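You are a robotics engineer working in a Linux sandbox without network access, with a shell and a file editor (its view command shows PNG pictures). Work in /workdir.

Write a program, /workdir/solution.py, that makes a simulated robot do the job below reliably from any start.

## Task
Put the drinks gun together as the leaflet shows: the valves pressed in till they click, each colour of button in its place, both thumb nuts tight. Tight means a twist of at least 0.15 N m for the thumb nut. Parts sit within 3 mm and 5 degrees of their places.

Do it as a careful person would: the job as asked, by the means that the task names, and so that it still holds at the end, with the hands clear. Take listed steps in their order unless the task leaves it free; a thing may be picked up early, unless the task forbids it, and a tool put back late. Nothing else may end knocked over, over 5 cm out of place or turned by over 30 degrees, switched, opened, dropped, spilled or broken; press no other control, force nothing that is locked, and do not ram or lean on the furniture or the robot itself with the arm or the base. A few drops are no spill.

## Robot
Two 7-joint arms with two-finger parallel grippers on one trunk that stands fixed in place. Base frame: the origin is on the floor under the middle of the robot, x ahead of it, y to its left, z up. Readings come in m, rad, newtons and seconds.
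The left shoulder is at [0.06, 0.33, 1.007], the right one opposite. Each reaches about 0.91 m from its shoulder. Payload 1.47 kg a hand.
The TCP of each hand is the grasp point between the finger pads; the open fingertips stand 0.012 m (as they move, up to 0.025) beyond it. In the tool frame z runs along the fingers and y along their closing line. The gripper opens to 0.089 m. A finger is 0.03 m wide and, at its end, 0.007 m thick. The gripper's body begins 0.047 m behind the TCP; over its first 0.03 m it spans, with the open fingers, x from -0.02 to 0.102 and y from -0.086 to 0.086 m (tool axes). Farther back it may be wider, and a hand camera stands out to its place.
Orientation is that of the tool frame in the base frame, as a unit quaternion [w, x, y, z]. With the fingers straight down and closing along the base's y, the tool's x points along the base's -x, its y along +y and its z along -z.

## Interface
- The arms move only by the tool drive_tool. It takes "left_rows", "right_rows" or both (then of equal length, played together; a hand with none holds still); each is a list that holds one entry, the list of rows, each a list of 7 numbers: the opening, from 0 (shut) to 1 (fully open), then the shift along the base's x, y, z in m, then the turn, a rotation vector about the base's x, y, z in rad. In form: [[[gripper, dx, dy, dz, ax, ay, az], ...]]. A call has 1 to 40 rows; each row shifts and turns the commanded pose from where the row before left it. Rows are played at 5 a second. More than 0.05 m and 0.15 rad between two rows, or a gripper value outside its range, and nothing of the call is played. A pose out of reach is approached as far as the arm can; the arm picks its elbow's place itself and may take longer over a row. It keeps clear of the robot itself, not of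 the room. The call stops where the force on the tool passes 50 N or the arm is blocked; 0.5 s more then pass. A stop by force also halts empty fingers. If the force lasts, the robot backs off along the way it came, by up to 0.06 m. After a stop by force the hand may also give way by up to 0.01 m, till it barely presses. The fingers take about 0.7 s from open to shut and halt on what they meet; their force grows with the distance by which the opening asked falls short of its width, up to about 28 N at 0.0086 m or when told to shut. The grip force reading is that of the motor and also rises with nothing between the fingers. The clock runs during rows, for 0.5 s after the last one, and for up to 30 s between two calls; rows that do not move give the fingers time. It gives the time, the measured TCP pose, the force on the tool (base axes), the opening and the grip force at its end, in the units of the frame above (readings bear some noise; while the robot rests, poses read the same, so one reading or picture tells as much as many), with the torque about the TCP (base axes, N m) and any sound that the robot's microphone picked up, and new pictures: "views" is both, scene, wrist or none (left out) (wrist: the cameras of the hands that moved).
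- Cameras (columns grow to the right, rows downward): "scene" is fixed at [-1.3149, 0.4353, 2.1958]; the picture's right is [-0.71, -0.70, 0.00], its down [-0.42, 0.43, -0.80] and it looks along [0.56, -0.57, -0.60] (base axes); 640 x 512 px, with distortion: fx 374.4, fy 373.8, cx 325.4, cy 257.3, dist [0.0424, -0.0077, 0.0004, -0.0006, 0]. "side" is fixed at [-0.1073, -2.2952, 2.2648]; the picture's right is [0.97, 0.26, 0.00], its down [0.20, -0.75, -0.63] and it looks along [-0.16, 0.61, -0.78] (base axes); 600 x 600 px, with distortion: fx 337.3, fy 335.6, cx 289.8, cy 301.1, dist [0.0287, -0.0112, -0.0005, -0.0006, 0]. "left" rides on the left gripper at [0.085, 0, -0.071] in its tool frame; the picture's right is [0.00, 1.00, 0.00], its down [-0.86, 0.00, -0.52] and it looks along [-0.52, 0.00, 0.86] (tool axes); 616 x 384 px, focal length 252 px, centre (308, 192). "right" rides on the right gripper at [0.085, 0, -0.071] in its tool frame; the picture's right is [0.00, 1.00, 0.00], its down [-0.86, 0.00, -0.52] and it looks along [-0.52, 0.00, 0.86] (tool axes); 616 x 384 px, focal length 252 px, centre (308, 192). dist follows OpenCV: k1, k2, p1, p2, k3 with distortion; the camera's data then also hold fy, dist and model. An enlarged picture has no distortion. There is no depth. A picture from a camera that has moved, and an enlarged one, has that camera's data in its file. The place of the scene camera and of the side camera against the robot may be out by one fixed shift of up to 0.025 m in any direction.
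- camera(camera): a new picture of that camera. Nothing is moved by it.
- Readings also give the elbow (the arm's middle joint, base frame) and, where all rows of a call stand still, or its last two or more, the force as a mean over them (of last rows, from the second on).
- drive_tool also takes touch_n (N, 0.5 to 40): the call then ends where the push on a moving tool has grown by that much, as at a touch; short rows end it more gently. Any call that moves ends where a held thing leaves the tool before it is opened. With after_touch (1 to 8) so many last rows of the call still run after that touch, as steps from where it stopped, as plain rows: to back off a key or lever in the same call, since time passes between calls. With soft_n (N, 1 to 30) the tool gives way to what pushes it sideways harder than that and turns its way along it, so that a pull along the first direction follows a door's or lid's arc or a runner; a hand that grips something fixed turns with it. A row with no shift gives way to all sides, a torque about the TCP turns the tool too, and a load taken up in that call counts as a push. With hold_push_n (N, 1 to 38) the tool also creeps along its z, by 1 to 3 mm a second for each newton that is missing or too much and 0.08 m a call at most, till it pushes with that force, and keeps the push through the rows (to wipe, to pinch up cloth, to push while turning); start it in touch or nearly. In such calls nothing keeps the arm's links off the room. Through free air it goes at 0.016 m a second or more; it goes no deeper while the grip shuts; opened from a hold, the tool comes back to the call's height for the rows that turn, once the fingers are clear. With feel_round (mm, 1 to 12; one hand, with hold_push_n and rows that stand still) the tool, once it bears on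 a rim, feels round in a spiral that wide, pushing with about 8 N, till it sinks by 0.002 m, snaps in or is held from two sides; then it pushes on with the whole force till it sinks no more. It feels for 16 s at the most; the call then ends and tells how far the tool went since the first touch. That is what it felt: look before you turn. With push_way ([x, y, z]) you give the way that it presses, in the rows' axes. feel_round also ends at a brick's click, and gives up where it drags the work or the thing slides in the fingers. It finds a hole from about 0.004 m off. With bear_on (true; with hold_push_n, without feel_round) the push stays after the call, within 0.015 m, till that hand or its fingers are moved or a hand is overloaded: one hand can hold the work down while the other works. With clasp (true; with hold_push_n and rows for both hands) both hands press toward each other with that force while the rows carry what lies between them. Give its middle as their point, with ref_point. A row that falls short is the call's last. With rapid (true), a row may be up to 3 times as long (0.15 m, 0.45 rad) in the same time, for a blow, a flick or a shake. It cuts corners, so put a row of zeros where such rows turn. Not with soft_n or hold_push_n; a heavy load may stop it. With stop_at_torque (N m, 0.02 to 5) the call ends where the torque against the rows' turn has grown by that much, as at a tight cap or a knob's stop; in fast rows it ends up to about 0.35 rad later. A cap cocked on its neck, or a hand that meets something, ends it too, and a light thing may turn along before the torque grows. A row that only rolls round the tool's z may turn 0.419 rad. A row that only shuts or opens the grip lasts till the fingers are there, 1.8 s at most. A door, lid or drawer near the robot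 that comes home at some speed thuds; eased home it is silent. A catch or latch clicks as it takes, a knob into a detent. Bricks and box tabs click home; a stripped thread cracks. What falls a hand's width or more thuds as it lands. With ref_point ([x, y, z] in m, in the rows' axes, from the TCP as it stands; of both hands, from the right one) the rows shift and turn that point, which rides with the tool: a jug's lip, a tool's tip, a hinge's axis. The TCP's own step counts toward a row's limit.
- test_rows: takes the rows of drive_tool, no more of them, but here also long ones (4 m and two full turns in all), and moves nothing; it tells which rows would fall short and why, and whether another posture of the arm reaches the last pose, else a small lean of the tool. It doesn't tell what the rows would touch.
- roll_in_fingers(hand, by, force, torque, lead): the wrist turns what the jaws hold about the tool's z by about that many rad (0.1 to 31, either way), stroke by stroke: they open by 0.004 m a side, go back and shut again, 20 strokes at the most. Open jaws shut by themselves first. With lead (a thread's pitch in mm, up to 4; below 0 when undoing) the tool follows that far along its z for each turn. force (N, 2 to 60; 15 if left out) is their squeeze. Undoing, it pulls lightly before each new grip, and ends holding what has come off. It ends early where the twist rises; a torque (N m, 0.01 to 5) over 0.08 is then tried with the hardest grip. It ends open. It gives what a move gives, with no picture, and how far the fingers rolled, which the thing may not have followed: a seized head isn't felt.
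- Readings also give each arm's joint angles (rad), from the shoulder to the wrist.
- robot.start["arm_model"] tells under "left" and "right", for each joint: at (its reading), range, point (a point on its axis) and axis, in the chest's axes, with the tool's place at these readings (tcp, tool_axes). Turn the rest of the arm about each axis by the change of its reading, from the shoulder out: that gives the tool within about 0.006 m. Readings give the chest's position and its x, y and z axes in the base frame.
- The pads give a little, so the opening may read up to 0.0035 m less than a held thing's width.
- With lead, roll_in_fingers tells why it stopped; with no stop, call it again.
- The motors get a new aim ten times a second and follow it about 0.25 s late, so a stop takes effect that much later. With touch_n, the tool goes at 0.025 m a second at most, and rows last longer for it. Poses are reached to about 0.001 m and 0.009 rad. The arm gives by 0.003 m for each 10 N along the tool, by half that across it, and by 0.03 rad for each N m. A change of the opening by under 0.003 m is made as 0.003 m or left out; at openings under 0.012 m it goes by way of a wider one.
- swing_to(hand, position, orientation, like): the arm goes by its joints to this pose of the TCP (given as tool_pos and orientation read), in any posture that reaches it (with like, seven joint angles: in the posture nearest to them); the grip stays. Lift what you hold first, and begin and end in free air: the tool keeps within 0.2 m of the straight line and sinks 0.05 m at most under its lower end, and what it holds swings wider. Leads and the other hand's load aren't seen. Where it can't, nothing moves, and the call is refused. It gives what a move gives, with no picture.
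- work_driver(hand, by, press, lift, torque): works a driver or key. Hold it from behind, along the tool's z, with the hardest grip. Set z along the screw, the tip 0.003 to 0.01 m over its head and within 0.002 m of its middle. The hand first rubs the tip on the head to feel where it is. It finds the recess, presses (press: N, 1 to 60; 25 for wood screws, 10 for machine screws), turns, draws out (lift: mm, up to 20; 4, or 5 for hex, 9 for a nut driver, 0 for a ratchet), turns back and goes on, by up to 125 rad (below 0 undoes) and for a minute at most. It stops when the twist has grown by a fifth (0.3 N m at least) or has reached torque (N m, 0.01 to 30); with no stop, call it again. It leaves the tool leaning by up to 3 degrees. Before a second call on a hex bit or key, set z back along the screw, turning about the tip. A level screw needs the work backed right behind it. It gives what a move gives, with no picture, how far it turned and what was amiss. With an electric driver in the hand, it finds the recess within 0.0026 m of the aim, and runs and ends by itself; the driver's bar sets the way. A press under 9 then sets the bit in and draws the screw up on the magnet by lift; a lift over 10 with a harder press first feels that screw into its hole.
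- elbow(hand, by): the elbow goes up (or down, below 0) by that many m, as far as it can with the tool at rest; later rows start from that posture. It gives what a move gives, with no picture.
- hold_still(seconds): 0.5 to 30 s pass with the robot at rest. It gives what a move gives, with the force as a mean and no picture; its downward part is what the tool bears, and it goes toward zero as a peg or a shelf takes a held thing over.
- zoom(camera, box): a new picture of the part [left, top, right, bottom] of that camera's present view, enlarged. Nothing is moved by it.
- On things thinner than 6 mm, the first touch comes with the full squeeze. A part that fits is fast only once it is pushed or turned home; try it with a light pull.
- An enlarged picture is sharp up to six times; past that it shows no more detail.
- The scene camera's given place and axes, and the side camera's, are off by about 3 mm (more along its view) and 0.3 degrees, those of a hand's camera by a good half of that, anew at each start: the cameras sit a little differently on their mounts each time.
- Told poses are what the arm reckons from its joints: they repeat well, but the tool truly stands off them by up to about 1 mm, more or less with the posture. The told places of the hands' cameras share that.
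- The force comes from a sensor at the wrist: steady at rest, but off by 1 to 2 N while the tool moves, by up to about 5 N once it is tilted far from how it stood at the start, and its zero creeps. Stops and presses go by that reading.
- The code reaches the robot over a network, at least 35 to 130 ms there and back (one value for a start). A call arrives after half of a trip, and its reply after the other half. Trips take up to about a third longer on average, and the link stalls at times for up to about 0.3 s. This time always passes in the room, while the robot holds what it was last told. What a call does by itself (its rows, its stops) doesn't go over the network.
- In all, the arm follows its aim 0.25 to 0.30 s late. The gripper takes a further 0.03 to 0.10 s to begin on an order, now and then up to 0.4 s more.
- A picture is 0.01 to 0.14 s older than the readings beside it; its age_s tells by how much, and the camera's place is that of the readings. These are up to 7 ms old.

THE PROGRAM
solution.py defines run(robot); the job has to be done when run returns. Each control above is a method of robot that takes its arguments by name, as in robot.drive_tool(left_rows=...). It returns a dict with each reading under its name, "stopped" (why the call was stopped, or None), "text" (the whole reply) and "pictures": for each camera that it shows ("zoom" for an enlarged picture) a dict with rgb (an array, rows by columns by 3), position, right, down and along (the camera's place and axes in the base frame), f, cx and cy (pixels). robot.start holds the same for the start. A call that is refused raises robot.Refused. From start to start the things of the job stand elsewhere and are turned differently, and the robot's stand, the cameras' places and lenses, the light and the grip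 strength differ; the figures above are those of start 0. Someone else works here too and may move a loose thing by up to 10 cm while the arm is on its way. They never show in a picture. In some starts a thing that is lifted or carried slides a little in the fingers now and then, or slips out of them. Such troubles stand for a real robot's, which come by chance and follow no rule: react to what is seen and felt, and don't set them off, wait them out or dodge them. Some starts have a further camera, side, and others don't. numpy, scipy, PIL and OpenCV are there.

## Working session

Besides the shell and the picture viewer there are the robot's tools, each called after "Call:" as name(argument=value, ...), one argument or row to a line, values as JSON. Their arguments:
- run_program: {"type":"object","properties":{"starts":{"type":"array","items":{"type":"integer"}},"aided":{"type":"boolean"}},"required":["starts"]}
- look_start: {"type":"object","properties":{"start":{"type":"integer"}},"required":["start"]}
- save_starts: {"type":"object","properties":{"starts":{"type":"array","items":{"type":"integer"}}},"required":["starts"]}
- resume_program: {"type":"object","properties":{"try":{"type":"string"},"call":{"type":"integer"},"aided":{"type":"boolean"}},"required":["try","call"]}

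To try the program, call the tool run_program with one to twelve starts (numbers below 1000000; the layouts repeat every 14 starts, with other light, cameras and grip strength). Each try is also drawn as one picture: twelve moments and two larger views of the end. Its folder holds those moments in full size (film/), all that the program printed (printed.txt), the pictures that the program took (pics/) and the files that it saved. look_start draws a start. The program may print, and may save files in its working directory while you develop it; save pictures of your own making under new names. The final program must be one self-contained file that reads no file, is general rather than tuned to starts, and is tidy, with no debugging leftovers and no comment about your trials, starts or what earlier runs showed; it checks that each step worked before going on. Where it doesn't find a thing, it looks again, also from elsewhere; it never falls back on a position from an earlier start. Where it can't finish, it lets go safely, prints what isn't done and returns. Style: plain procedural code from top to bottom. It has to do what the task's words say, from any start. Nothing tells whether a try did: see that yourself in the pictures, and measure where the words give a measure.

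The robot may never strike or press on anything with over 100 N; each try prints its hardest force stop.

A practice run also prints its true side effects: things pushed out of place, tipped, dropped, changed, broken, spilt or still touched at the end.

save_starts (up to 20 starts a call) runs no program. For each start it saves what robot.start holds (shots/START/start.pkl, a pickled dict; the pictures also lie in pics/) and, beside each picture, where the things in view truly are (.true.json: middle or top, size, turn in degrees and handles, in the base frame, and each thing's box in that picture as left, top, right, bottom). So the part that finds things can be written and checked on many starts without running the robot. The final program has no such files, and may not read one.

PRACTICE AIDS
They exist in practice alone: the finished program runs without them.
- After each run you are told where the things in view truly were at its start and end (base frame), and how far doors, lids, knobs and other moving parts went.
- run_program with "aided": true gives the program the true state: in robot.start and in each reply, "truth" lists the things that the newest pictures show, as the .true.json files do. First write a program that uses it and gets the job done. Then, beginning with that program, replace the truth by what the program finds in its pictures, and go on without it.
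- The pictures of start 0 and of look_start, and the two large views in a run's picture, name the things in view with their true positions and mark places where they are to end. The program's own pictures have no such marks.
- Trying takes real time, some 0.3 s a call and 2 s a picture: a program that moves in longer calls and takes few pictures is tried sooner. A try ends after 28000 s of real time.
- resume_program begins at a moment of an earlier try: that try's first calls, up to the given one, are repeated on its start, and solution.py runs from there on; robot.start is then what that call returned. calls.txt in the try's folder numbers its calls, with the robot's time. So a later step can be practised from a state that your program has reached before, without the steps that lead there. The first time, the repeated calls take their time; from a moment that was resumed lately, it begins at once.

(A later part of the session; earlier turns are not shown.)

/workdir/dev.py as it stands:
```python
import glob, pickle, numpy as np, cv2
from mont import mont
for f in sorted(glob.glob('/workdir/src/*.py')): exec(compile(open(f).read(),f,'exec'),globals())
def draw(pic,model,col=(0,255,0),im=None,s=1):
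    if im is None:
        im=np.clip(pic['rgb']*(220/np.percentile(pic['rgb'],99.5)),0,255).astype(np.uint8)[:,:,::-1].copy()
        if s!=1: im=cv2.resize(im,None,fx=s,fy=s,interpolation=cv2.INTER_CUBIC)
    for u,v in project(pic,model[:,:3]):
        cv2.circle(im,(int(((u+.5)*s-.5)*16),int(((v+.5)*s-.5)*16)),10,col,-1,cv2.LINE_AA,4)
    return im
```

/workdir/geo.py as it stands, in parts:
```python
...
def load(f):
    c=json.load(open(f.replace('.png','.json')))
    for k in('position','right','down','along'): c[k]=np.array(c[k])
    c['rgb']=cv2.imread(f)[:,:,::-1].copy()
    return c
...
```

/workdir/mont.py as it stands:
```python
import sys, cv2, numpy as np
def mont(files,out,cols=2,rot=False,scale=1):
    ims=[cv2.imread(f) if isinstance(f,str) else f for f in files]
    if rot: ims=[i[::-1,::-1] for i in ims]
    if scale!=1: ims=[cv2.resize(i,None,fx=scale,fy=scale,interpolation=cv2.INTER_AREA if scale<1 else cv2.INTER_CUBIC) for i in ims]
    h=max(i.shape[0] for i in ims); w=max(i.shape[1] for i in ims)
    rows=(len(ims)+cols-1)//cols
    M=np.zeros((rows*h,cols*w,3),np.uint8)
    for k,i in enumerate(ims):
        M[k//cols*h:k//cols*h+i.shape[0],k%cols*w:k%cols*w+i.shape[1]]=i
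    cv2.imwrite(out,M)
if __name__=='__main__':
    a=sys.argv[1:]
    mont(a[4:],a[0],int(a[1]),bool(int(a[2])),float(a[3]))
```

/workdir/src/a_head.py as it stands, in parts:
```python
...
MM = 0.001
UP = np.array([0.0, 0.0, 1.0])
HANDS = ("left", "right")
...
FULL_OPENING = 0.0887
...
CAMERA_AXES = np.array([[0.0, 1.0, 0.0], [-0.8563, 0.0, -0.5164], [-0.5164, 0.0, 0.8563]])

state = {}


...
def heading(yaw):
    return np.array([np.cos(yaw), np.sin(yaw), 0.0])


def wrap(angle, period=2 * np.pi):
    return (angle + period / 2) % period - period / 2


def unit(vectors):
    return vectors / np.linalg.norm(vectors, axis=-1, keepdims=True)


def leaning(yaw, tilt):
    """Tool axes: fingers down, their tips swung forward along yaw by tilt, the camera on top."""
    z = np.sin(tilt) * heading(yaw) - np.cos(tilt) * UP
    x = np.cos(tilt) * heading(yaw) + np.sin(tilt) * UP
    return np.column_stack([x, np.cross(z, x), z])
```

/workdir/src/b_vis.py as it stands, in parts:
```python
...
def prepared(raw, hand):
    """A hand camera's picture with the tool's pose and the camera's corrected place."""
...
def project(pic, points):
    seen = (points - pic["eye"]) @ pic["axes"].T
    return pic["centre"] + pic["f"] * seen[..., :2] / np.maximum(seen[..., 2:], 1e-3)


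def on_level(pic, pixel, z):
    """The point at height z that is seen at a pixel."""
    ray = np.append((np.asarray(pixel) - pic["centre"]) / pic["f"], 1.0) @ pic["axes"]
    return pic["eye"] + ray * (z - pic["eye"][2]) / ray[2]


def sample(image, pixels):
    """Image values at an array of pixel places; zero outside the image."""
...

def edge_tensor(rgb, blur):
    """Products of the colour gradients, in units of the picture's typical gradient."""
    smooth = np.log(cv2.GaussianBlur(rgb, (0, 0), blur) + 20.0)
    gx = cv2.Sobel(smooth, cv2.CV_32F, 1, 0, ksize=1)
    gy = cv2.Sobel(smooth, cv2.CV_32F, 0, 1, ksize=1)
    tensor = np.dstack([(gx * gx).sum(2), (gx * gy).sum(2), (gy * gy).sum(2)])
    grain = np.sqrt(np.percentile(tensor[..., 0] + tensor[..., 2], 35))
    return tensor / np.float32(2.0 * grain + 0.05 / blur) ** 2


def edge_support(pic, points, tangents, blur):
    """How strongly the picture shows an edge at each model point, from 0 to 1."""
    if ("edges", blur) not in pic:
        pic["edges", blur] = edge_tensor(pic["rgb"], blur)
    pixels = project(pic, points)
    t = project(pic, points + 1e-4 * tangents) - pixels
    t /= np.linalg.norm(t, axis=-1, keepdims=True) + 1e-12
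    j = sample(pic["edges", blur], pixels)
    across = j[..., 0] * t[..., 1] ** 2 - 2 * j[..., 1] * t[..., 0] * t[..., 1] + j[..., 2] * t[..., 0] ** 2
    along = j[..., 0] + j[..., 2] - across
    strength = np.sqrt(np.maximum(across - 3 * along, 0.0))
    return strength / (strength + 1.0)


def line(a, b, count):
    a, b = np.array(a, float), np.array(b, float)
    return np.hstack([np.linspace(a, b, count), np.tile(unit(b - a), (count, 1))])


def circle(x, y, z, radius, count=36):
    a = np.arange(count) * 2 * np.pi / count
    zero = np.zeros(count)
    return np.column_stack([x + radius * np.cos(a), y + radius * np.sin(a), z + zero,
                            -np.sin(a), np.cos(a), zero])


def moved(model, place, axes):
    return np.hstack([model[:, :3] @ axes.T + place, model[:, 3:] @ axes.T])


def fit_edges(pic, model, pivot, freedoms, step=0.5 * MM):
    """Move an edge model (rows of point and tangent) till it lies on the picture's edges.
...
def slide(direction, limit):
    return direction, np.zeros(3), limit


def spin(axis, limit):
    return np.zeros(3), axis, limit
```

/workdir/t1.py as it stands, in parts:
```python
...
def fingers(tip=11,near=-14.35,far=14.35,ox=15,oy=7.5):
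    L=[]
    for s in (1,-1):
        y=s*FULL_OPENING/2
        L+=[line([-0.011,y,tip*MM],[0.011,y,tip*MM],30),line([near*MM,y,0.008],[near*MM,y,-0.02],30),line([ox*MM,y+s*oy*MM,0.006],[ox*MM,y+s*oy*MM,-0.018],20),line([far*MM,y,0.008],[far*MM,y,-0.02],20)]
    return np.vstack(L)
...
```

View /workdir/pics/m.png

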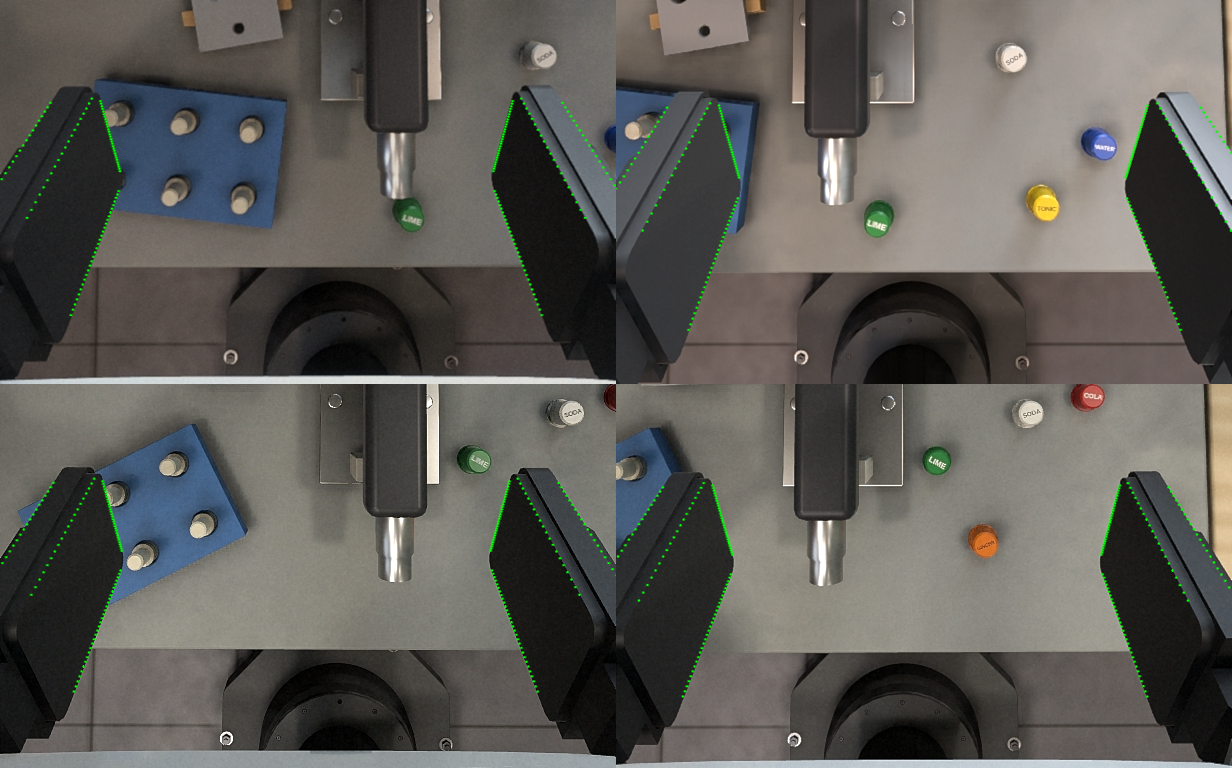

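```bash
cd /workdir; python3 - <<'EOF'
s=open('src/b_vis.py').read()
old=s[s.index("def edge_tensor"):s.index("def edge_support")]
new='''def edge_tensor(rgb, blur):
    """Products of the relative colour gradients, in units of a just clear edge."""
    smooth = cv2.GaussianBlur(rgb, (0, 0), blur)
    window = 2 * int(3 * blur) + 3
    level = cv2.dilate(smooth.mean(axis=2), np.ones((window, window), np.uint8))
    level = cv2.blur(level, (window, window))[..., None] + np.float32(10)
    gx = cv2.Sobel(smooth, cv2.CV_32F, 1, 0, ksize=1) / level
    gy = cv2.Sobel(smooth, cv2.CV_32F, 0, 1, ksize=1) / level
    tensor = np.dstack([(gx * gx).sum(2), (gx * gy).sum(2), (gy * gy).sum(2)])
    energy = tensor[..., 0] + tensor[..., 2]
    grain = np.sqrt(np.percentile(energy[energy > 0], 35)) if energy.any() else 0.0
    return tensor / np.float32(2.0 * grain + 0.05 / blur) ** 2


'''
s=s.replace(old,new)
open('src/b_vis.py','w').write(s)
s=open('src/a_head.py').read()
s=s.replace('''state = {}
''','''# The kit. Round parts are stacks of (radius, bottom, top); the gun's frame has its origin in
# the middle of its top face, x from the handle to the far stud and y to the left.
TABLE_HEIGHT = 0.73
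GUN_HEIGHT = 0.072
STACKS = {"valve": np.array([[7.0, 0, 16], [5.0, 16, 31]]) * MM,
          "button": np.array([[9.5, 0, 1.5], [8.0, 1.5, 17]]) * MM,
          "nut": np.array([[6.7, 0, 11], [11.5, 11, 22]]) * MM}
PLATES = {"retainer": {"thickness": 5 * MM, "hole": 5.9 * MM},
          "face": {"thickness": 10 * MM, "hole": 9.0 * MM}}
PLATE_HALF = np.array([62.0, 27.0]) * MM
BATTEN_HEIGHT = 12 * MM
VALVE_IN_RACK = 4 * MM
BORES = np.array([[x, y, 0.0] for x in (25, 0, -25) for y in (12.5, -12.5)]) * MM
LEAFLET_COLOURS = ("red", "yellow", "green", "orange", "white", "blue")
STUDS = np.array([[51.0, 0, 0], [-51.0, 0, 0]]) * MM
STUD_HEIGHT = 25 * MM

state = {}
''')
open('src/a_head.py','w').write(s)
EOF
cat > src/c_models.py <<'EOF'


# ---------------------------------------------------------------- edge models

def rectangle(half, z, count=24):
    corners = [(half[0] * a, half[1] * b, z) for a, b in ((1, 1), (1, -1), (-1, -1), (-1, 1))]
    return np.vstack([line(a, b, count)[1:-1] for a, b in zip(corners, corners[1:] + corners[:1])])


def finger_model():
    """The edges of the fully open fingers in the tool frame."""
    edges = []
    for side in (1, -1):
        y, back = side * FULL_OPENING / 2, side * (FULL_OPENING / 2 + 7.5 * MM)
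        edges += [line([-0.011, y, 0.011], [0.011, y, 0.011], 30),
                  line([-0.01435, y, 0.008], [-0.01435, y, -0.02], 30),
                  line([0.01435, y, 0.008], [0.01435, y, -0.02], 20),
                  line([0.015, back, 0.006], [0.015, back, -0.018], 20)]
    return np.vstack(edges)


def gun_model():
    rims = [circle(x, y, z, r, 24) for x, y, _ in BORES for r, z in ((8.2 * MM, 0.0), (7.2 * MM, -MM))]
    return np.vstack(rims + [rectangle((63 * MM, 28 * MM), 0.0)])


def plate_model(name):
    """The top edges of a plate, from the middle of its underside."""
    top, radius = PLATES[name]["thickness"], PLATES[name]["hole"]
    return np.vstack([circle(x, y, top, radius, 24) for x, y, _ in BORES]
                     + [circle(x, y, top, 3.8 * MM, 14) for x, y, _ in STUDS] + [rectangle(PLATE_HALF, top)])


def sight_lines(points, eye, length=0.09):
    return points[:, None] + unit(eye - points)[:, None] * np.arange(0.7 * MM, length, 0.7 * MM)[:, None]


def round_model(kind, eye, place, axes):
    """The edges of a round part that can be seen from eye."""
    stack = STACKS[kind]
    eye = (eye - place) @ axes
    edges = [circle(0, 0, stack[-1, 2], stack[-1, 0] - MM)]
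    for radius, bottom, top in stack:
        rim = top - MM if top - bottom > 3 * MM else top
        edges += [circle(0, 0, rim, radius, 48), circle(0, 0, bottom, radius)]
        off_axis = np.hypot(eye[0], eye[1])
        count = int((rim - bottom) * off_axis / np.linalg.norm(eye) / (0.7 * MM))
        if count > 1 and off_axis > radius:
            for side in (1, -1):
                foot = radius * heading(np.arctan2(eye[1], eye[0]) + side * np.arccos(radius / off_axis))
                edges.append(line(foot + bottom * UP, foot + rim * UP, count))
    edges = np.vstack(edges)
    sight = sight_lines(edges[:, :3], eye)
    hidden = np.zeros(len(edges), bool)
    for radius, bottom, top in stack:
        inside = np.hypot(sight[..., 0], sight[..., 1]) < radius - 0.2 * MM
        hidden |= (inside & (sight[..., 2] > bottom) & (sight[..., 2] < top - MM)).any(axis=1)
    return moved(edges[~hidden], place, axes)


def fingertip(opening):
    """How far the fingertips stand beyond the TCP: the fingers swing on 55 mm links."""
    return np.sqrt(0.055 ** 2 - (opening / 2 - 0.0089) ** 2) - 0.030


def behind_fingers(pic, points):
    sight = (sight_lines(points, pic["eye"], 0.3) - pic["tcp"]) @ pic["tool"]
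    out = np.abs(sight[..., 1]) - pic["opening"] / 2
    back = fingertip(pic["opening"]) - sight[..., 2]
    thickness = np.interp(back, [0, 0.006, 0.03, 0.06], [0.009, 0.014, 0.018, 0.05])
    return ((np.abs(sight[..., 0]) < 0.016) & (back > -MM) & (out > -0.6 * MM) & (out < thickness)).any(axis=1)


def in_view(pic, model, margin=3):
    """The part of a model that lies in the picture and not behind the fingers."""
    pixels = project(pic, model[:, :3])
    inside = ((pixels > margin) & (pixels < np.array(pic["rgb"].shape[1::-1]) - margin)).all(axis=1)
    return model[inside & ~behind_fingers(pic, model[:, :3])]


# ---------------------------------------------------------------- finding things

def plan_view(pic, z, cell=0.8 * MM, reach=0.4):
    """The picture laid out on the level z: a map of colours and the base x, y of its corner."""
    height, width = pic["rgb"].shape[:2]
    below = on_level(pic, (width / 2, height / 2), z)[:2]
    frame = [on_level(pic, (u, v), z)[:2] for u in (0, width) for v in (0, height)]
    low = np.maximum(np.min(frame, axis=0), below - reach)
    high = np.minimum(np.max(frame, axis=0), below + reach)
    xs, ys = np.meshgrid(np.arange(low[0], high[0], cell), np.arange(low[1], high[1], cell))
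    pixels = project(pic, np.dstack([xs, ys, np.full(xs.shape, z)])).astype(np.float32)
    return {"rgb": cv2.remap(pic["rgb"], pixels, None, cv2.INTER_LINEAR), "corner": low, "cell": cell, "z": z}


def ring_map(view, radius):
    """For each place of a plan view, how well a circle of this radius is drawn round it."""
    if "lines" not in view:
        tensor = edge_tensor(view["rgb"], 1.0)
        energy = tensor[..., 0] + tensor[..., 2] + np.float32(1e-6)
        weight = np.sqrt(energy) / (np.sqrt(energy) + 1) / energy
        view["lines"] = (tensor[..., 0] - tensor[..., 2]) * weight, 2 * tensor[..., 1] * weight
    r = radius / view["cell"]
    y, x = np.mgrid[-int(r) - 3:int(r) + 4, -int(r) - 3:int(r) + 4]
    band = np.exp(-0.5 * ((np.hypot(x, y) - r) / 0.8) ** 2)
    band /= band.sum()
    angle = 2 * np.arctan2(y, x)
    return (cv2.filter2D(view["lines"][0], -1, (band * np.cos(angle)).astype(np.float32))
            + cv2.filter2D(view["lines"][1], -1, (band * np.sin(angle)).astype(np.float32)))


def peaks(view, score, least, most=150):
    rows, columns = np.nonzero((score == maximum_filter(score, 9)) & (score > least))
    order = np.argsort(-score[rows, columns])[:most]
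    places = view["corner"] + view["cell"] * np.column_stack([columns, rows])[order]
    return np.column_stack([places, np.full(len(places), view["z"])]), score[rows, columns][order]


def hole_patterns(pic, z, radius):
    """Places and yaws, best first, at which the six-hole pattern shows on the level z."""
    view = plan_view(pic, z)
    rings = ring_map(view, radius)
    seeds, _ = peaks(view, rings, 0.15)
    rings = cv2.dilate(rings, np.ones((3, 3), np.uint8))
    yaws = np.radians(np.arange(0, 360, 2.0))
    turns = Rotation.from_rotvec(yaws[:, None] * UP).as_matrix().transpose(0, 2, 1)
    found = []
    for seed in seeds:
        holes = seed + (BORES - BORES[2]) @ turns
        values = sample(rings, (holes[..., :2] - view["corner"]) / view["cell"])
        values = 0.5 * values.mean(axis=1) + 0.5 * np.sort(values, axis=1)[:, 1]
        best = np.argmax(values)
        found.append((float(values[best]), holes[best].mean(axis=0), yaws[best]))
    return sorted((f for f in found if f[0] > 0.2), key=lambda f: -f[0])[:6]


def colour_at(pic, points):
    """The median colour at some points, with the table's grey as (1, 1, 1)."""
    if "grey" not in pic:
        pixels = pic["rgb"][::4, ::4].reshape(-1, 3)
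        top = pixels.max(axis=1)
        dull = pixels[(top - pixels.min(axis=1) < 0.25 * top) & (top > 0.6 * np.median(top)) & (top < 245)]
        pic["grey"] = np.median(dull if len(dull) > 50 else pixels, axis=0) + 1
    return np.median(sample(pic["rgb"], project(pic, points)), axis=0) / pic["grey"]


def disc(place, inner, outer):
    return np.vstack([circle(*place, r, 16)[:, :3] for r in np.linspace(inner, outer, 3)])


def hue_saturation_value(colour):
    return cv2.cvtColor(np.float32([[colour]]), cv2.COLOR_RGB2HSV)[0, 0]
EOF
cat >> dev.py <<'EOF'
state['told_mount']={'left':np.array([84.25,0.43,-70.88])*MM,'right':np.array([86.57,1.16,-70.34])*MM}
state['mount']=dict(state['told_mount'])
def prep(raw,h,opening=0.0887):
    p=prepared(raw,h); p['opening']=opening; return p
def calib(d,h):
    state['mount'][h]=state['told_mount'][h]
    p=prep(d[h+'_fingers'],h)
    sh,_,v=fit_edges(p,moved(finger_model(),p['tcp'],p['tool']),p['tcp'],[slide(a,0.006) for a in p['tool'].T],step=0.8*MM)
    state['mount'][h]=state['told_mount'][h]-p['tool'].T@sh
    return v
E3=np.eye(3)
EOF
cat > t2.py <<'EOF'
from dev import *
import time
G=[];SS=(1,2,3,4,5,6,7,8,9,10,11)
for s in SS:
    d=pickle.load(open(f'data/s{s}.pkl','rb'))
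    for h in HANDS:
        v=calib(d,h)
        p=prep(d[h+'_survey'],h); t=time.time()
        o=[]
        for z,r in ((0.802,0.0078),(0.747,0.0059),(0.752,0.009)):
            f=hole_patterns(p,z,r); f2=[x for x in f if np.linalg.norm(x[1]-f[0][1])>0.01]
            o.append(f'{f[0][0]:.2f} {np.round(f[0][1][:2],3)} {np.degrees(wrap(f[0][2],np.pi)):.0f} /{f2[0][0] if f2 else 0:.2f}')
        p=prep(d[h+'_gun'],h); c=np.array([0.755,0.015,0.802])
        sh,R,sc=fit_edges(p,in_view(p,moved(gun_model(),c,E3)),c,[slide(E3[0],0.003),slide(E3[1],0.003),slide(E3[2],0.004),spin(UP,0.03)])
        G.append(np.r_[(c+sh)*1000,np.degrees(np.arctan2(R[1,0],R[0,0])),sc])
        print(s,h[0],f'{v:.2f}',o,np.round(G[-1],2),round(time.time()-t,1))
G=np.array(G);print(G[0::2].mean(0),G[0::2].std(0),G[1::2].mean(0),G[1::2].std(0))
EOF
python3 t2.py
```

```text
1 l 0.73 ['0.80 [0.756 0.016] 0 /0.37', '0.81 [0.688 0.117] 10 /0.49', '0.77 [ 0.735 -0.082] -2 /0.36'] [7.5596e+02 1.5800e+01 8.0025e+02 2.8000e-01 7.3000e-01] 1.5
1 r 0.75 ['0.77 [0.754 0.014] 0 /0.35', '0.84 [0.687 0.115] 8 /0.51', '0.76 [ 0.734 -0.084] 0 /0.35'] [7.5481e+02 1.4480e+01 8.0084e+02 7.0000e-02 7.7000e-01] 1.5
2 l 0.75 ['0.82 [0.756 0.014] 0 /0.38', '0.84 [0.719 0.118] 0 /0.40', '0.81 [ 0.792 -0.115] 0 /0.46'] [7.5553e+02 1.4950e+01 8.0093e+02 0.0000e+00 7.4000e-01] 1.6
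2 r 0.78 ['0.77 [0.756 0.015] 0 /0.38', '0.82 [0.719 0.119] 2 /0.42', '0.81 [ 0.792 -0.115] 0 /0.38'] [7.5522e+02 1.5050e+01 8.0155e+02 1.0000e-02 7.5000e-01] 1.6
3 l 0.78 ['0.83 [0.755 0.014] 0 /0.43', '0.84 [0.782 0.126] 8 /0.41', '0.83 [ 0.772 -0.094] -8 /0.42'] [7.5502e+02 1.4360e+01 8.0106e+02 7.0000e-02 7.4000e-01] 1.5
3 r 0.76 ['0.72 [0.755 0.014] 0 /0.37', '0.77 [0.782 0.126] 8 /0.69', '0.78 [ 0.77  -0.093] -8 /0.34'] [7.5497e+02 1.4700e+01 8.0018e+02 1.2000e-01 7.1000e-01] 1.5
4 l 0.73 ['0.81 [0.756 0.015] 0 /0.35', '0.82 [0.756 0.132] 2 /0.44', '0.79 [ 0.782 -0.103] 16 /0.41'] [7.5589e+02 1.4830e+01 8.0106e+02 9.0000e-02 7.3000e-01] 1.7
4 r 0.76 ['0.79 [0.756 0.017] 0 /0.40', '0.83 [0.755 0.134] 2 /0.40', '0.84 [ 0.782 -0.101] 16 /0.35'] [7.5497e+02 1.6440e+01 8.0210e+02 3.4000e-01 7.6000e-01] 1.8
5 l 0.76 ['0.83 [0.756 0.014] 0 /0.43', '0.84 [0.718 0.123] -12 /0.44', '0.80 [ 0.745 -0.114] 0 /0.40'] [7.5539e+02 1.4340e+01 8.0054e+02 3.0000e-02 7.6000e-01] 1.6
5 r 0.77 ['0.74 [0.754 0.015] 0 /0.38', '0.80 [0.717 0.123] -14 /0.60', '0.79 [ 0.744 -0.113] 0 /0.36'] [ 7.5456e+02  1.5470e+01  8.0115e+02 -1.0000e-02  7.5000e-01] 1.5
6 l 0.73 ['0.84 [0.755 0.015] 0 /0.40', '0.85 [0.693 0.119] 16 /0.42', '0.83 [ 0.758 -0.096] 0 /0.42'] [7.5513e+02 1.5180e+01 8.0224e+02 1.8000e-01 7.4000e-01] 1.6
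6 r 0.76 ['0.74 [0.755 0.014] 0 /0.37', '0.81 [0.693 0.117] 16 /0.45', '0.80 [ 0.758 -0.097] 0 /0.36'] [ 7.5496e+02  1.4800e+01  8.0069e+02 -1.7000e-01  7.5000e-01] 1.6
7 l 0.77 ['0.83 [0.755 0.014] 0 /0.42', '0.83 [0.777 0.129] 2 /0.57', '0.80 [ 0.741 -0.1  ] -12 /0.44'] [7.5508e+02 1.4110e+01 8.0070e+02 1.0000e-02 7.8000e-01] 1.8
7 r 0.73 ['0.72 [0.755 0.014] 0 /0.39', '0.76 [0.777 0.128] 2 /0.65', '0.76 [ 0.742 -0.101] -12 /0.32'] [7.5506e+02 1.4700e+01 8.0123e+02 1.9000e-01 7.2000e-01] 1.4
8 l 0.79 ['0.82 [0.755 0.013] 0 /0.49', '0.86 [0.76  0.112] 12 /0.45', '0.86 [ 0.777 -0.089] 16 /0.45'] [ 7.5509e+02  1.3790e+01  8.0284e+02 -1.0000e-02  7.8000e-01] 1.4
8 r 0.74 ['0.73 [0.754 0.015] 0 /0.35', '0.82 [0.76  0.112] 12 /0.43', '0.82 [ 0.777 -0.088] 16 /0.36'] [7.5473e+02 1.4730e+01 8.0039e+02 2.7000e-01 7.3000e-01] 1.6
9 l 0.74 ['0.82 [0.754 0.015] 0 /0.36', '0.83 [0.764 0.135] -10 /0.45', '0.81 [ 0.752 -0.096] 4 /0.42'] [7.5467e+02 1.5150e+01 8.0135e+02 3.3000e-01 7.6000e-01] 1.6
9 r 0.75 ['0.77 [0.753 0.016] 0 /0.36', '0.82 [0.763 0.135] -10 /0.48', '0.81 [ 0.753 -0.096] 4 /0.39'] [7.5419e+02 1.4740e+01 8.0021e+02 2.4000e-01 7.5000e-01] 1.5
10 l 0.78 ['0.84 [0.755 0.015] 0 /0.42', '0.86 [0.772 0.114] -2 /0.44', '0.84 [ 0.757 -0.086] -10 /0.40'] [7.5508e+02 1.4360e+01 8.0207e+02 1.7000e-01 7.6000e-01] 1.5
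10 r 0.79 ['0.76 [0.753 0.014] 0 /0.35', '0.82 [0.772 0.112] -2 /0.59', '0.81 [ 0.756 -0.088] -10 /0.35'] [ 7.5480e+02  1.4050e+01  8.0106e+02 -1.1000e-01  7.5000e-01] 1.5
11 l 0.77 ['0.86 [0.755 0.016] 0 /0.42', '0.86 [0.781 0.119] 12 /0.43', '0.84 [ 0.755 -0.1  ] 16 /0.43'] [7.5459e+02 1.4870e+01 8.0112e+02 2.4000e-01 7.9000e-01] 1.7
11 r 0.82 ['0.80 [0.754 0.016] 0 /0.39', '0.84 [0.781 0.119] 12 /0.39', '0.84 [ 0.755 -0.101] 16 /0.35'] [7.5478e+02 1.4960e+01 8.0041e+02 1.1000e-01 7.8000e-01] 1.7
[7.55218636e+02 1.47045453e+01 8.01287354e+02 1.26713382e-01
 7.55551935e-01] [0.4210543  0.54629934 0.74930664 0.11363409 0.01995956] [7.54824546e+02 1.49213639e+01 8.00890079e+02 9.69383028e-02
 7.46718889e-01] [0.26231016 0.58490898 0.57279054 0.15139123 0.01898518]
```

```bash
cd /workdir; sed -i 's/^GUN_HEIGHT = 0.072/GUN_HEIGHT = 0.071/' src/a_head.py; cat > src/d_motion.py <<'EOF'


# ---------------------------------------------------------------- moving and looking

def call(control, **arguments):
    reply = getattr(state["robot"], control)(**arguments)
    if "left_tool_pos" in reply:
        state["reading"] = reply
    trace(control, arguments, reply)  #DEV
    return reply


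def reading(hand, name):
    return np.array(state["reading"][f"{hand}_{name}"])


def pose(hand):
    return reading(hand, "tool_pos"), Rotation.from_quat(np.roll(reading(hand, "orientation"), -1)).as_matrix()


def row(hand, shift=(0, 0, 0), rotation=(0, 0, 0)):
    return [float(v) for v in (np.clip(state["jaws"][hand] / FULL_OPENING, 0, 1), *shift, *rotation)]


def rows_through(hand, start, poses, pace=0.04):
    rows = []
    for (p0, a0), (p1, a1) in zip([start] + list(poses), poses):
        rotation = Rotation.from_matrix(a1 @ a0.T).as_rotvec()
        count = int(max(1, np.ceil(np.linalg.norm(p1 - p0) / pace), np.ceil(np.linalg.norm(rotation) / 0.12)))
        rows += [row(hand, (p1 - p0) / count, rotation / count)] * count
    return rows


def play(hand, rows, **options):
    return call("drive_tool", **{f"{hand}_rows": [rows]}, **options)


def go(hand, *poses, pace=0.04, **options):
    rows = rows_through(hand, pose(hand), poses, pace)
    return play(hand, rows, **options)


def set_jaws(hand, opening):
    state["jaws"][hand] = opening
    play(hand, [row(hand)])
    return float(reading(hand, "opening"))


def look(hand, point=None, span=None):
    """A picture from a hand; with a point, enlarged so that it is about span high there."""
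    if point is None:
        raw = call("camera", camera=hand)["pictures"][hand]
    else:
        place, axes = pose(hand)
        seen = CAMERA_AXES @ ((point - place) @ axes - state["mount"][hand])
        centre, f = state["lens"][hand]
        half = centre * np.clip(f * span / (2 * centre[1] * max(seen[2], 0.02)), 1 / 6, 1)
        middle = np.clip(centre + f * seen[:2] / max(seen[2], 0.02), half, 2 * centre - half)
        raw = call("zoom", camera=hand, box=[float(v) for v in (*(middle - half), *(middle + half))])["pictures"]["zoom"]
    pic = prepared(raw, hand)
    pic["opening"] = float(reading(hand, "opening"))
    keep(pic)  #DEV
    return pic


def swing(hand, place, axes):
    """Go by the joints to a pose, with the elbow up and the wrist in the middle of its range."""
    call("swing_to", hand=hand, position=[float(v) for v in place], like=EASY_POSTURE,
         orientation=[float(v) for v in np.roll(Rotation.from_matrix(axes).as_quat(), 1)])


def calibrate_camera(hand):
    """Find how the camera sits on its mount from the outline of the open fingers."""
    place, axes = pose(hand)
    pic = look(hand, place, 0.075)
    shift, _, support = fit_edges(pic, moved(finger_model(), pic["tcp"], pic["tool"]), pic["tcp"],
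                                  [slide(axis, 6 * MM) for axis in pic["tool"].T], step=0.8 * MM)
    if support > 0.55:
        state["mount"][hand] = state["mount"][hand] - shift @ pic["tool"]
    log("mount", hand, state["mount"][hand] / MM, support)  #DEV
    return support > 0.55


def begin(robot):
    state.update(robot=robot, reading=robot.start, jaws={}, told_mount={}, mount={}, lens={})
    for hand in HANDS:
        raw = robot.start["pictures"][hand]
        place, axes = pose(hand)
        axes = np.array([raw["right"], raw["down"], raw["along"]]).T @ CAMERA_AXES
        state["told_mount"][hand] = state["mount"][hand] = (raw["position"] - place) @ axes
        state["lens"][hand] = np.array([raw["cx"], raw["cy"]]), raw["f"]
        state["jaws"][hand] = FULL_OPENING
EOF
sed -i 's/^# The kit. Round/EASY_POSTURE = [0.3, -0.3, 0.0, 2.1, 0.0, 1.0, 0.3]\n\n# The kit. Round/' src/a_head.py
cat > devhooks.py <<'EOF'

# ---- dev hooks
import pickle as _pk, re as _re, time as _time
np.set_printoptions(precision=2, suppress=True, linewidth=200)
_N = [0]; _LOG = open('log.txt', 'w')
def log(*a):
    print(f"[{_N[0]}]", *[round(float(x), 3) if isinstance(x, (float, np.floating)) else x for x in a], file=_LOG, flush=True)
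def trace(control, arguments, reply):
    _N[0] += 1
    if control in ('zoom', 'camera'): return
    hands = [h for h in HANDS if h + '_rows' in arguments or arguments.get('hand') == h] or (list(HANDS) if control == 'hold_still' else [])
    extra = [l for l in reply['text'].split('\n') if not _re.match(r'(clock|left_|right_|chest|(left|right) joints allow)', l)]
    opts = {k: v for k, v in arguments.items() if not k.endswith('_rows') and k not in ('hand','like','position','orientation')}
    if control == 'test_rows':
        log('  test', extra); return
    for h in hands:
        log(' ', control[:5], h[0], len(arguments.get(h + '_rows', [[]])[0]), opts or '', 't', reply['clock'], np.array(reply[h + '_tool_pos']) * 1000, 'F', reply.get(h + '_mean force', reply[h + '_contact_force']), 'M', reply[h + '_moment'], 'w', round(reply[h + '_opening'] * 1000, 1), reply[h + '_gripper_force'], 'j', np.array(reply[h + '_joint angles']), reply['stopped'] or '', extra or '')
def keep(pic):
    d = {k: v for k, v in pic.items() if k != 'rgb'}
    d['png'] = cv2.imencode('.png', pic['rgb'].astype(np.uint8))[1]
    d['state'] = {k: v for k, v in state.items() if k not in ('robot', 'reading')}
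    pic['n'] = d['n'] = _N[0]
    _pk.dump(d, open(f'p{_N[0]:04d}.pkl', 'wb'))
EOF
cat > build.py <<'EOF'
import sys, glob
src=''.join(open(f).read() for f in sorted(glob.glob('src/*.py')))
if sys.argv[1]=='final':
    src=''.join(l for l in src.splitlines(True) if '#DEV' not in l)
else:
    src+=open('devhooks.py').read()
    if sys.argv[1]!='dev': src+=open(sys.argv[1]).read()
open('solution.py','w').write(src)
compile(src,'solution.py','exec')
EOF
cat >> dev.py <<'EOF'
def log(*a): print(*[round(float(x), 3) if isinstance(x, (float, np.floating)) else x for x in a])
np.set_printoptions(precision=2, suppress=True, linewidth=200)
def lastrun(s=''):
    return sorted(glob.glob(f'/workdir/runs/*start{s}' if s!='' else '/workdir/runs/*'))[-1]
def getpic(run,n,restore=False):
    d=pickle.load(open(f'{run}/p{n:04d}.pkl','rb')); d['rgb']=cv2.imdecode(d['png'],1).astype(np.float32)
    if restore: state.update(d['state'])
    return d
def allpics(run): return [int(f[-8:-4]) for f in sorted(glob.glob(run+'/p????.pkl'))]
def bgr(p,n=None):
    im=np.clip(p['rgb']*(230/np.percentile(p['rgb'],99.5)),0,255).astype(np.uint8)[:,:,::-1].copy()
    cv2.putText(im,str(p.get('n','')),(5,22),0,0.8,(0,255,255),2); return im
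EOF
cat > show.py <<'EOF'
from dev import *
import sys
run=sys.argv[1] if sys.argv[1].startswith('runs') else lastrun('' if sys.argv[1]=='-' else sys.argv[1])
ns=[int(a) for a in sys.argv[4:]] or allpics(run)
print(run,ns)
mont([bgr(getpic(run,n)) for n in ns],'pics/m.png',int(sys.argv[2]),False,float(sys.argv[3]))
EOF
cat > x1.py <<'EOF'
E3=np.eye(3)
def corner(tilt,w):
    t=fingertip(w)
    return t*np.sin(tilt)-0.015*np.cos(tilt), -(t*np.cos(tilt)+0.015*np.sin(tilt))
def run(robot):
    begin(robot)
    swing('left',[0.40,0.30,1.03],leaning(0,0.5)); swing('right',[0.38,-0.35,1.03],leaning(0,0.5))
    h='left'; T=0.63; A=leaning(0,T)
    go(h,(np.array([0.60,0.17,0.95]),A)); calibrate_camera(h)
    G=np.array([0.755,0.015,0.801])
    go(h,(G+[-0.035,0,0.075],A))
    p=look(h,G,0.15)
    sh,R,sc=fit_edges(p,in_view(p,moved(gun_model(),G,E3)),G,[slide(E3[0],0.003),slide(E3[1],0.003),slide(E3[2],0.004),spin(UP,0.03)])
    G=G+sh; log('gun',G*1000,sc,R[1,0]*57.3)
    log(call('test_rows',left_rows=[[row(h,(0.3,0,0))]])['text']); log(call('test_rows',left_rows=[[row(h,(0.01,0,0))]]).keys())
    set_jaws(h,0.0)
    cx,cz=corner(T,0.0)
    P=G+[0.038-cx,0.019,0.006-cz]
    for i in range(4):
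        go(h,(P,A)); log('err',(pose(h)[0]-P)*1000)
    for d in (0.3,0.3,0.3,-0.3,-0.3,-0.3):
        p0=pose(h)[0]; play(h,[row(h,(d*MM,d*MM,0))]); log('step',d,(pose(h)[0]-p0)*1000)
    go(h,(P-0.01*UP,A),pace=0.001,touch_n=3)
    log('corner above gun',(pose(h)[0][2]+cz-G[2])*1000)
    call('hold_still',seconds=1)
    play(h,[row(h,(0,0,-0.001))]+[row(h)]*3); play(h,[row(h)]*3)
    play(h,[row(h,(0,0,-0.001))]+[row(h)]*3)
    play(h,[row(h,(0,0,-0.001))]+[row(h)]*3)
    go(h,(P+0.04*UP,A))
    # valve
    V=np.array([0.597,0.138,0.734])
    cx,cz=corner(T,0.010)
    state['jaws'][h]=0.026
    off=np.array([-(cx+0.003),0,0.019-cz])
    go(h,(V+off+0.11*UP,A),(V+off+0.04*UP,A))
    p=look(h,V+0.025*UP,0.04)
    sh,_,sc=fit_edges(p,in_view(p,round_model('valve',p['eye'],V,E3)),V,[slide(E3[0],0.004),slide(E3[1],0.004)]); V=V+sh; log('valve',V*1000,sc)
    go(h,(V+off+0.006*UP,A)); go(h,(V+off,A),pace=0.002,touch_n=5); log('err',(pose(h)[0]-V-off)*1000)
    look(h,V+0.025*UP,0.04)
    set_jaws(h,0); off=pose(h)[0]-V
    look(h,V+0.025*UP,0.04)
    go(h,(V+off+0.015*UP,A),pace=0.003)
    B=G+BORES[0]
    go(h,(V+off+0.11*UP,A),(B+off+[-0.02,0,0.035],A))
    look(h,pose(h)[0]-off+0.02*UP,0.05)
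    go(h,(B+off+0.003*UP,A)); go(h,(B+off+0.003*UP,A)); log('err',(pose(h)[0]-B-off)*1000)
    look(h,B+0.02*UP,0.05)
    go(h,(B+off-0.017*UP,A),pace=0.001,touch_n=6); log('depth',(pose(h)[0]-B-off)*1000)
    for i in range(10):
        r=play(h,[row(h,(0,0,-0.001))]+[row(h)]*2); log('depth',(pose(h)[0]-B-off)*1000)
        if r[h+'_contact_force'][2]>35: break
    look(h,B+0.02*UP,0.05)
    set_jaws(h,0.02)
    go(h,(pose(h)[0]+0.04*UP,A))
    look(h,B,0.05)
EOF
python3 build.py x1.py
```

```text
(no output)
```

Call:
run_program(
  starts=[0],
)

```text
start 0: the program ran to its end; ended at 68 s after 54 calls; force stops 0; side effects: none; picture: runs/008_start0/film.png
truly, at the start (base frame, m): red button middle [0.535, -0.042, 0.738], turned -108.0 degrees; yellow button middle [0.514, -0.13, 0.738], turned -64.0 degrees; green button middle [0.626, -0.137, 0.738], turned -82.0 degrees; orange button middle [0.672, -0.19, 0.738], turned -81.0 degrees; white button middle [0.63, -0.049, 0.738], turned -108.0 degrees; blue button middle [0.564, -0.119, 0.738], turned -62.0 degrees; retainer plate middle [0.774, 0.139, 0.744], turned -87.0 degrees; face plate middle [0.744, -0.095, 0.747], turned -112.0 degrees; valve cartridge middle [0.568, 0.19, 0.749], turned -107.0 degrees; valve cartridge middle [0.556, 0.15, 0.749], turned -107.0 degrees; valve cartridge middle [0.544, 0.11, 0.749], turned -107.0 degrees; valve cartridge middle [0.609, 0.178, 0.749], turned -107.0 degrees; valve cartridge middle [0.597, 0.138, 0.749], turned -107.0 degrees; valve cartridge middle [0.584, 0.098, 0.749], turned -107.0 degrees; thumb nut middle [0.68, 0.097, 0.741], turned -66.0 degrees; thumb nut middle [0.716, -0.183, 0.741], turned -116.0 degrees
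truly, at the end (base frame, m): red button middle [0.535, -0.042, 0.738], turned -108.0 degrees; yellow button middle [0.514, -0.13, 0.738], turned -64.0 degrees; green button middle [0.626, -0.137, 0.738], turned -82.0 degrees; orange button middle [0.672, -0.19, 0.738], turned -81.0 degrees; white button middle [0.63, -0.049, 0.738], turned -108.0 degrees; blue button middle [0.564, -0.119, 0.738], turned -62.0 degrees; retainer plate middle [0.774, 0.139, 0.744], turned -87.0 degrees; face plate middle [0.744, -0.095, 0.747], turned -112.0 degrees; valve cartridge middle [0.568, 0.19, 0.749], turned -107.0 degrees; valve cartridge middle [0.556, 0.15, 0.749], turned -107.0 degrees; valve cartridge middle [0.544, 0.11, 0.749], turned -107.0 degrees; valve cartridge middle [0.609, 0.178, 0.749], turned -107.0 degrees; valve cartridge middle [0.781, 0.027, 0.813], turned -106.0 degrees; valve cartridge middle [0.584, 0.098, 0.749], turned -107.0 degrees; thumb nut middle [0.68, 0.097, 0.741], turned -66.0 degrees; thumb nut middle [0.716, -0.183, 0.741], turned -116.0 degrees
```

```bash
cd /workdir; R=$(ls -d runs/* | tail -1); cut -c1-330 $R/log.txt | sed -E 's/ j \[[^]]*\]//'; python3 show.py - 3 0.8
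```

```text
[1]   swing l 0  t 3.9 [ 399.8  300.  1030.1] F [0.2, -0.3, 0.2] M [0.03, 0.02, -0.01] w 88.7 0.0  
[2]   swing r 0  t 7.3 [ 379.8 -350.  1029.5] F [0.4, 0.0, -0.2] M [-0.01, 0.05, -0.02] w 88.7 0.0  
[3]   drive l 7  t 10.2 [599.7 170.3 950.7] F [0.0, -0.2, 0.0] M [0.01, -0.04, -0.02] w 88.7 0.0  
[4] mount left [ 84.95   0.34 -68.51] 0.759
[5]   drive l 6  t 12.5 [719.4  14.6 875.7] F [0.0, 0.0, 0.1] M [-0.02, -0.02, -0.03] w 88.7 0.0  
[6] gun [755.24  15.1  802.16] 0.778 0.161
[7]   test ['left hand would fall short: row 1 (row 1: the arm is stretched; short by 0.174 m and 0.0 rad; no clear posture reaches the last pose from here)']
[7] left hand would fall short: row 1 (row 1: the arm is stretched; short by 0.174 m and 0.0 rad; no clear posture reaches the last pose from here)
[8]   test ['every row is in reach']
[8] dict_keys(['stopped', 'text', 'every row is in reach', 'pictures'])
[9]   drive l 1  t 16.3 [720.5  14.1 876.3] F [0.19, -0.05, 0.02] M [-0.02, -0.01, -0.04] w 0.0 22.6  
[10]   drive l 3  t 18.3 [790.7  34.6 836.8] F [0.3, 0.0, 0.1] M [-0.01, -0.01, -0.02] w 0.0 23.1  
[10] err [-0.35  0.5   0.19]
[11]   drive l 1  t 19.9 [791.2  33.9 835.5] F [-0.1, 0.2, 0.1] M [-0.03, -0.04, -0.04] w 0.0 22.6  
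[11] err [ 0.15 -0.2  -1.11]
[12]   drive l 1  t 20.8 [791.3  33.9 836.7] F [0.1, 0.1, 0.0] M [-0.03, -0.03, -0.04] w 0.0 22.8  
[12] err [ 0.25 -0.2   0.09]
[13]   drive l 1  t 21.6 [790.6  34.6 836.8] F [0.2, -0.1, 0.1] M [0.0, 0.0, -0.02] w 0.0 22.4  
[13] err [-0.45  0.5   0.19]
[14]   drive l 1  t 22.5 [790.6  34.6 836.7] F [0.3, 0.1, 0.3] M [-0.02, 0.03, -0.03] w 0.0 23.0  
[14] step 0.3 [ 0.   0.  -0.1]
[15]   drive l 1  t 23.3 [791.3  35.4 836.6] F [0.2, -0.2, 0.2] M [0.01, -0.01, -0.01] w 0.0 22.5  
[15] step 0.3 [ 0.7  0.8 -0.1]
[16]   drive l 1  t 24.2 [791.2  35.3 836.7] F [0.1, 0.1, -0.1] M [-0.03, -0.05, -0.04] w 0.0 22.6  
[16] step 0.3 [-0.1 -0.1  0.1]
[17]   drive l 1  t 25.0 [791.3  35.3 836.7] F [0.0, 0.1, 0.0] M [-0.01, -0.04, -0.04] w 0.0 22.1  
[17] step -0.3 [0.1 0.  0. ]
[18]   drive l 1  t 25.9 [791.2  35.3 836.7] F [0.2, 0.0, -0.1] M [-0.01, -0.02, -0.03] w 0.0 22.8  
[18] step -0.3 [-0.1  0.   0. ]
[19]   drive l 1  t 26.7 [790.7  34.6 836.7] F [0.3, -0.2, 0.1] M [0.02, 0.0, -0.01] w 0.0 22.7  
[19] step -0.3 [-0.5 -0.7  0. ]
[20]   drive l 11 {'touch_n': 3} t 29.0 [790.5  34.1 833.1] F [0.1, 0.1, 0.8] M [-0.04, -0.04, -0.05] w 0.0 22.4 stopped in row 9 (left hand): the force on the tool changed by as much as was asked; the commanded pose now lies on the row's line, as far along as the tool got ["stopped 
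[20] corner above gun 2.492
[21]   hold_ l 0 {'seconds': 1} t 30.6 [790.6  34.1 833.1] F [-0.14, 0.18, 0.45] M [-0.03, -0.03, -0.04] w 0.0 23.1  
[21]   hold_ r 0 {'seconds': 1} t 30.6 [ 379.9 -350.1 1030.2] F [0.32, 0.08, -0.04] M [-0.04, 0.03, -0.03] w 88.7 0.1  
[22]   drive l 4  t 32.1 [790.6  34.  833. ] F [-0.25, 0.23, 1.74] M [-0.02, -0.02, -0.03] w 0.0 22.2  
[23]   drive l 3  t 33.3 [790.6  34.  833. ] F [0.31, 0.05, 2.46] M [-0.04, -0.03, -0.05] w 0.0 21.8  
[24]   drive l 4  t 34.8 [790.6  34.  833. ] F [-0.44, 0.49, 3.67] M [-0.02, -0.01, -0.03] w 0.0 21.8  
[25]   drive l 4  t 36.2 [790.5  34.  833. ] F [-1.16, 0.87, 4.7] M [0.01, -0.01, -0.04] w 0.0 22.0  
[26]   drive l 2  t 37.2 [791.3  34.6 872.8] F [0.0, 0.2, 0.3] M [-0.02, -0.02, -0.05] w 0.0 22.8  
[27]   drive l 8  t 39.6 [591.7 138.1 823. ] F [0.0, 0.1, 0.1] M [-0.03, -0.03, -0.04] w 26.0 0.0  
[28] valve [596.7 138.4 734. ] 0.619
[29]   drive l 1  t 40.9 [590.8 138.2 787.9] F [-0.1, -0.5, 0.0] M [0.03, -0.06, 0.0] w 26.0 0.0  
[30]   drive l 3 {'touch_n': 5} t 42.1 [591.8 138.2 782.1] F [0.2, 0.0, 0.4] M [-0.01, 0.02, -0.03] w 26.0 0.0  
[30] err [ 0.63 -0.2   0.17]
[32]   drive l 1  t 43.5 [591.6 138.2 782. ] F [0.09, -0.03, 0.36] M [-0.01, 0.0, -0.03] w 9.5 28.2  
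[34]   drive l 6  t 45.4 [591.5 138.6 796.7] F [-0.2, 0.0, -0.1] M [-0.01, -0.07, -0.04] w 9.5 27.8  
[35]   drive l 8  t 47.7 [754.8  27.4 885.5] F [0.2, 0.0, 0.1] M [-0.01, -0.02, -0.04] w 9.5 28.3  
[37]   drive l 1  t 48.6 [775.   25.4 853.4] F [0.4, -0.3, 0.3] M [-0.03, 0.03, -0.06] w 9.5 27.8  
[38]   drive l 1  t 49.5 [775.3  28.8 853.1] F [0.0, -0.2, 0.1] M [0.01, -0.02, -0.01] w 9.5 28.2  
[38] err [0.17 1.4  2.94]
[40]   drive l 20 {'touch_n': 6} t 52.7 [775.8  28.  846. ] F [0.7, 0.0, 1.0] M [-0.05, -0.04, -0.06] w 9.5 27.9 stopped in row 13 (left hand): the force on the tool changed by as much as was asked; the commanded pose now lies on the row's line, as far along as the tool got ["stopped
[40] depth [ 0.67  0.6  -4.16]
[41]   drive l 3  t 54.0 [775.7  28.  846. ] F [-0.02, 0.43, 2.18] M [-0.02, -0.05, -0.03] w 9.5 27.9  
[41] depth [ 0.57  0.6  -4.16]
[42]   drive l 3  t 55.2 [775.7  28.  846. ] F [-0.37, 0.71, 3.63] M [0.0, -0.02, -0.04] w 9.5 28.5  
[42] depth [ 0.57  0.6  -4.16]
[43]   drive l 3  t 56.5 [775.7  28.  846. ] F [-0.98, 0.97, 4.68] M [0.0, 0.01, -0.05] w 9.5 28.2  
[43] depth [ 0.57  0.6  -4.16]
[44]   drive l 3  t 57.7 [775.7  28.  845.9] F [-1.53, 1.24, 5.72] M [0.01, 0.0, -0.04] w 9.5 28.1  
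[44] depth [ 0.57  0.6  -4.26]
[45]   drive l 3  t 58.9 [775.8  27.9 845.7] F [-2.07, 1.46, 6.63] M [0.02, 0.04, -0.04] w 9.5 27.6  
[45] depth [ 0.67  0.5  -4.46]
[46]   drive l 3  t 60.2 [775.6  28.  845.6] F [-0.88, 0.48, 7.34] M [-0.02, -0.03, -0.03] w 9.5 27.9  
[46] depth [ 0.47  0.6  -4.56]
[47]   drive l 3  t 61.4 [775.7  27.9 845.3] F [-2.54, 1.45, 8.3] M [0.05, 0.04, -0.03] w 9.5 27.9  
[47] depth [ 0.57  0.5  -4.86]
[48]   drive l 3  t 62.6 [775.6  28.  845.3] F [-1.53, 0.75, 8.49] M [-0.02, 0.01, -0.05] w 9.5 27.9  
[48] depth [ 0.47  0.6  -4.86]
[49]   drive l 3  t 63.9 [775.9  27.8 844.9] F [-2.18, 1.08, 9.21] M [-0.01, 0.04, -0.04] w 9.5 28.3  
[49] depth [ 0.77  0.4  -5.26]
[50]   drive l 3  t 65.1 [775.9  27.8 844.9] F [-2.5, 1.1, 10.3] M [-0.02, 0.04, -0.06] w 9.5 28.4  
[50] depth [ 0.77  0.4  -5.26]
[52]   drive l 1  t 67.1 [775.6  28.  844.8] F [0.1, 0.07, 0.22] M [-0.04, -0.01, -0.05] w 19.5 0.0  
[53]   drive l 2  t 68.2 [775.1  28.3 875.9] F [0.3, -0.3, -0.1] M [0.02, 0.02, -0.01] w 19.5 0.1  
/workdir/runs/008_start0 [4, 6, 28, 31, 33, 36, 39, 51, 54]
```

```bash
cd /workdir; R=$(ls -d runs/* | tail -1); grep -E '^\[(20|40)\]  ' $R/log.txt | cut -c150-; grep -E '^\[(3|5|10|27|38)\]  ' $R/log.txt | grep -oE ' j \[[^]]*\]'
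```

```text
45  0.87] stopped in row 9 (left hand): the force on the tool changed by as much as was asked; the commanded pose now lies on the row's line, as far along as the tool got ["stopped in row 9 (left hand): the force on the tool changed by as much as was asked; the commanded pose now lies on the row's line, as far along as the tool got"]
44  0.89] stopped in row 13 (left hand): the force on the tool changed by as much as was asked; the commanded pose now lies on the row's line, as far along as the tool got ["stopped in row 13 (left hand): the force on the tool changed by as much as was asked; the commanded pose now lies on the row's line, as far along as the tool got"]
 j [ 0.36  0.04 -0.08  2.27 -0.64  0.27  0.86]
 j [ 0.51  0.68 -0.04  1.55 -0.66  0.41  1.02]
 j [ 0.41  0.95  0.    1.22 -0.58  0.45  0.87]
 j [ 0.68  0.38 -0.43  2.18 -1.36  0.04  1.68]
 j [ 0.45  0.87 -0.03  1.3  -0.56  0.45  0.88]
```

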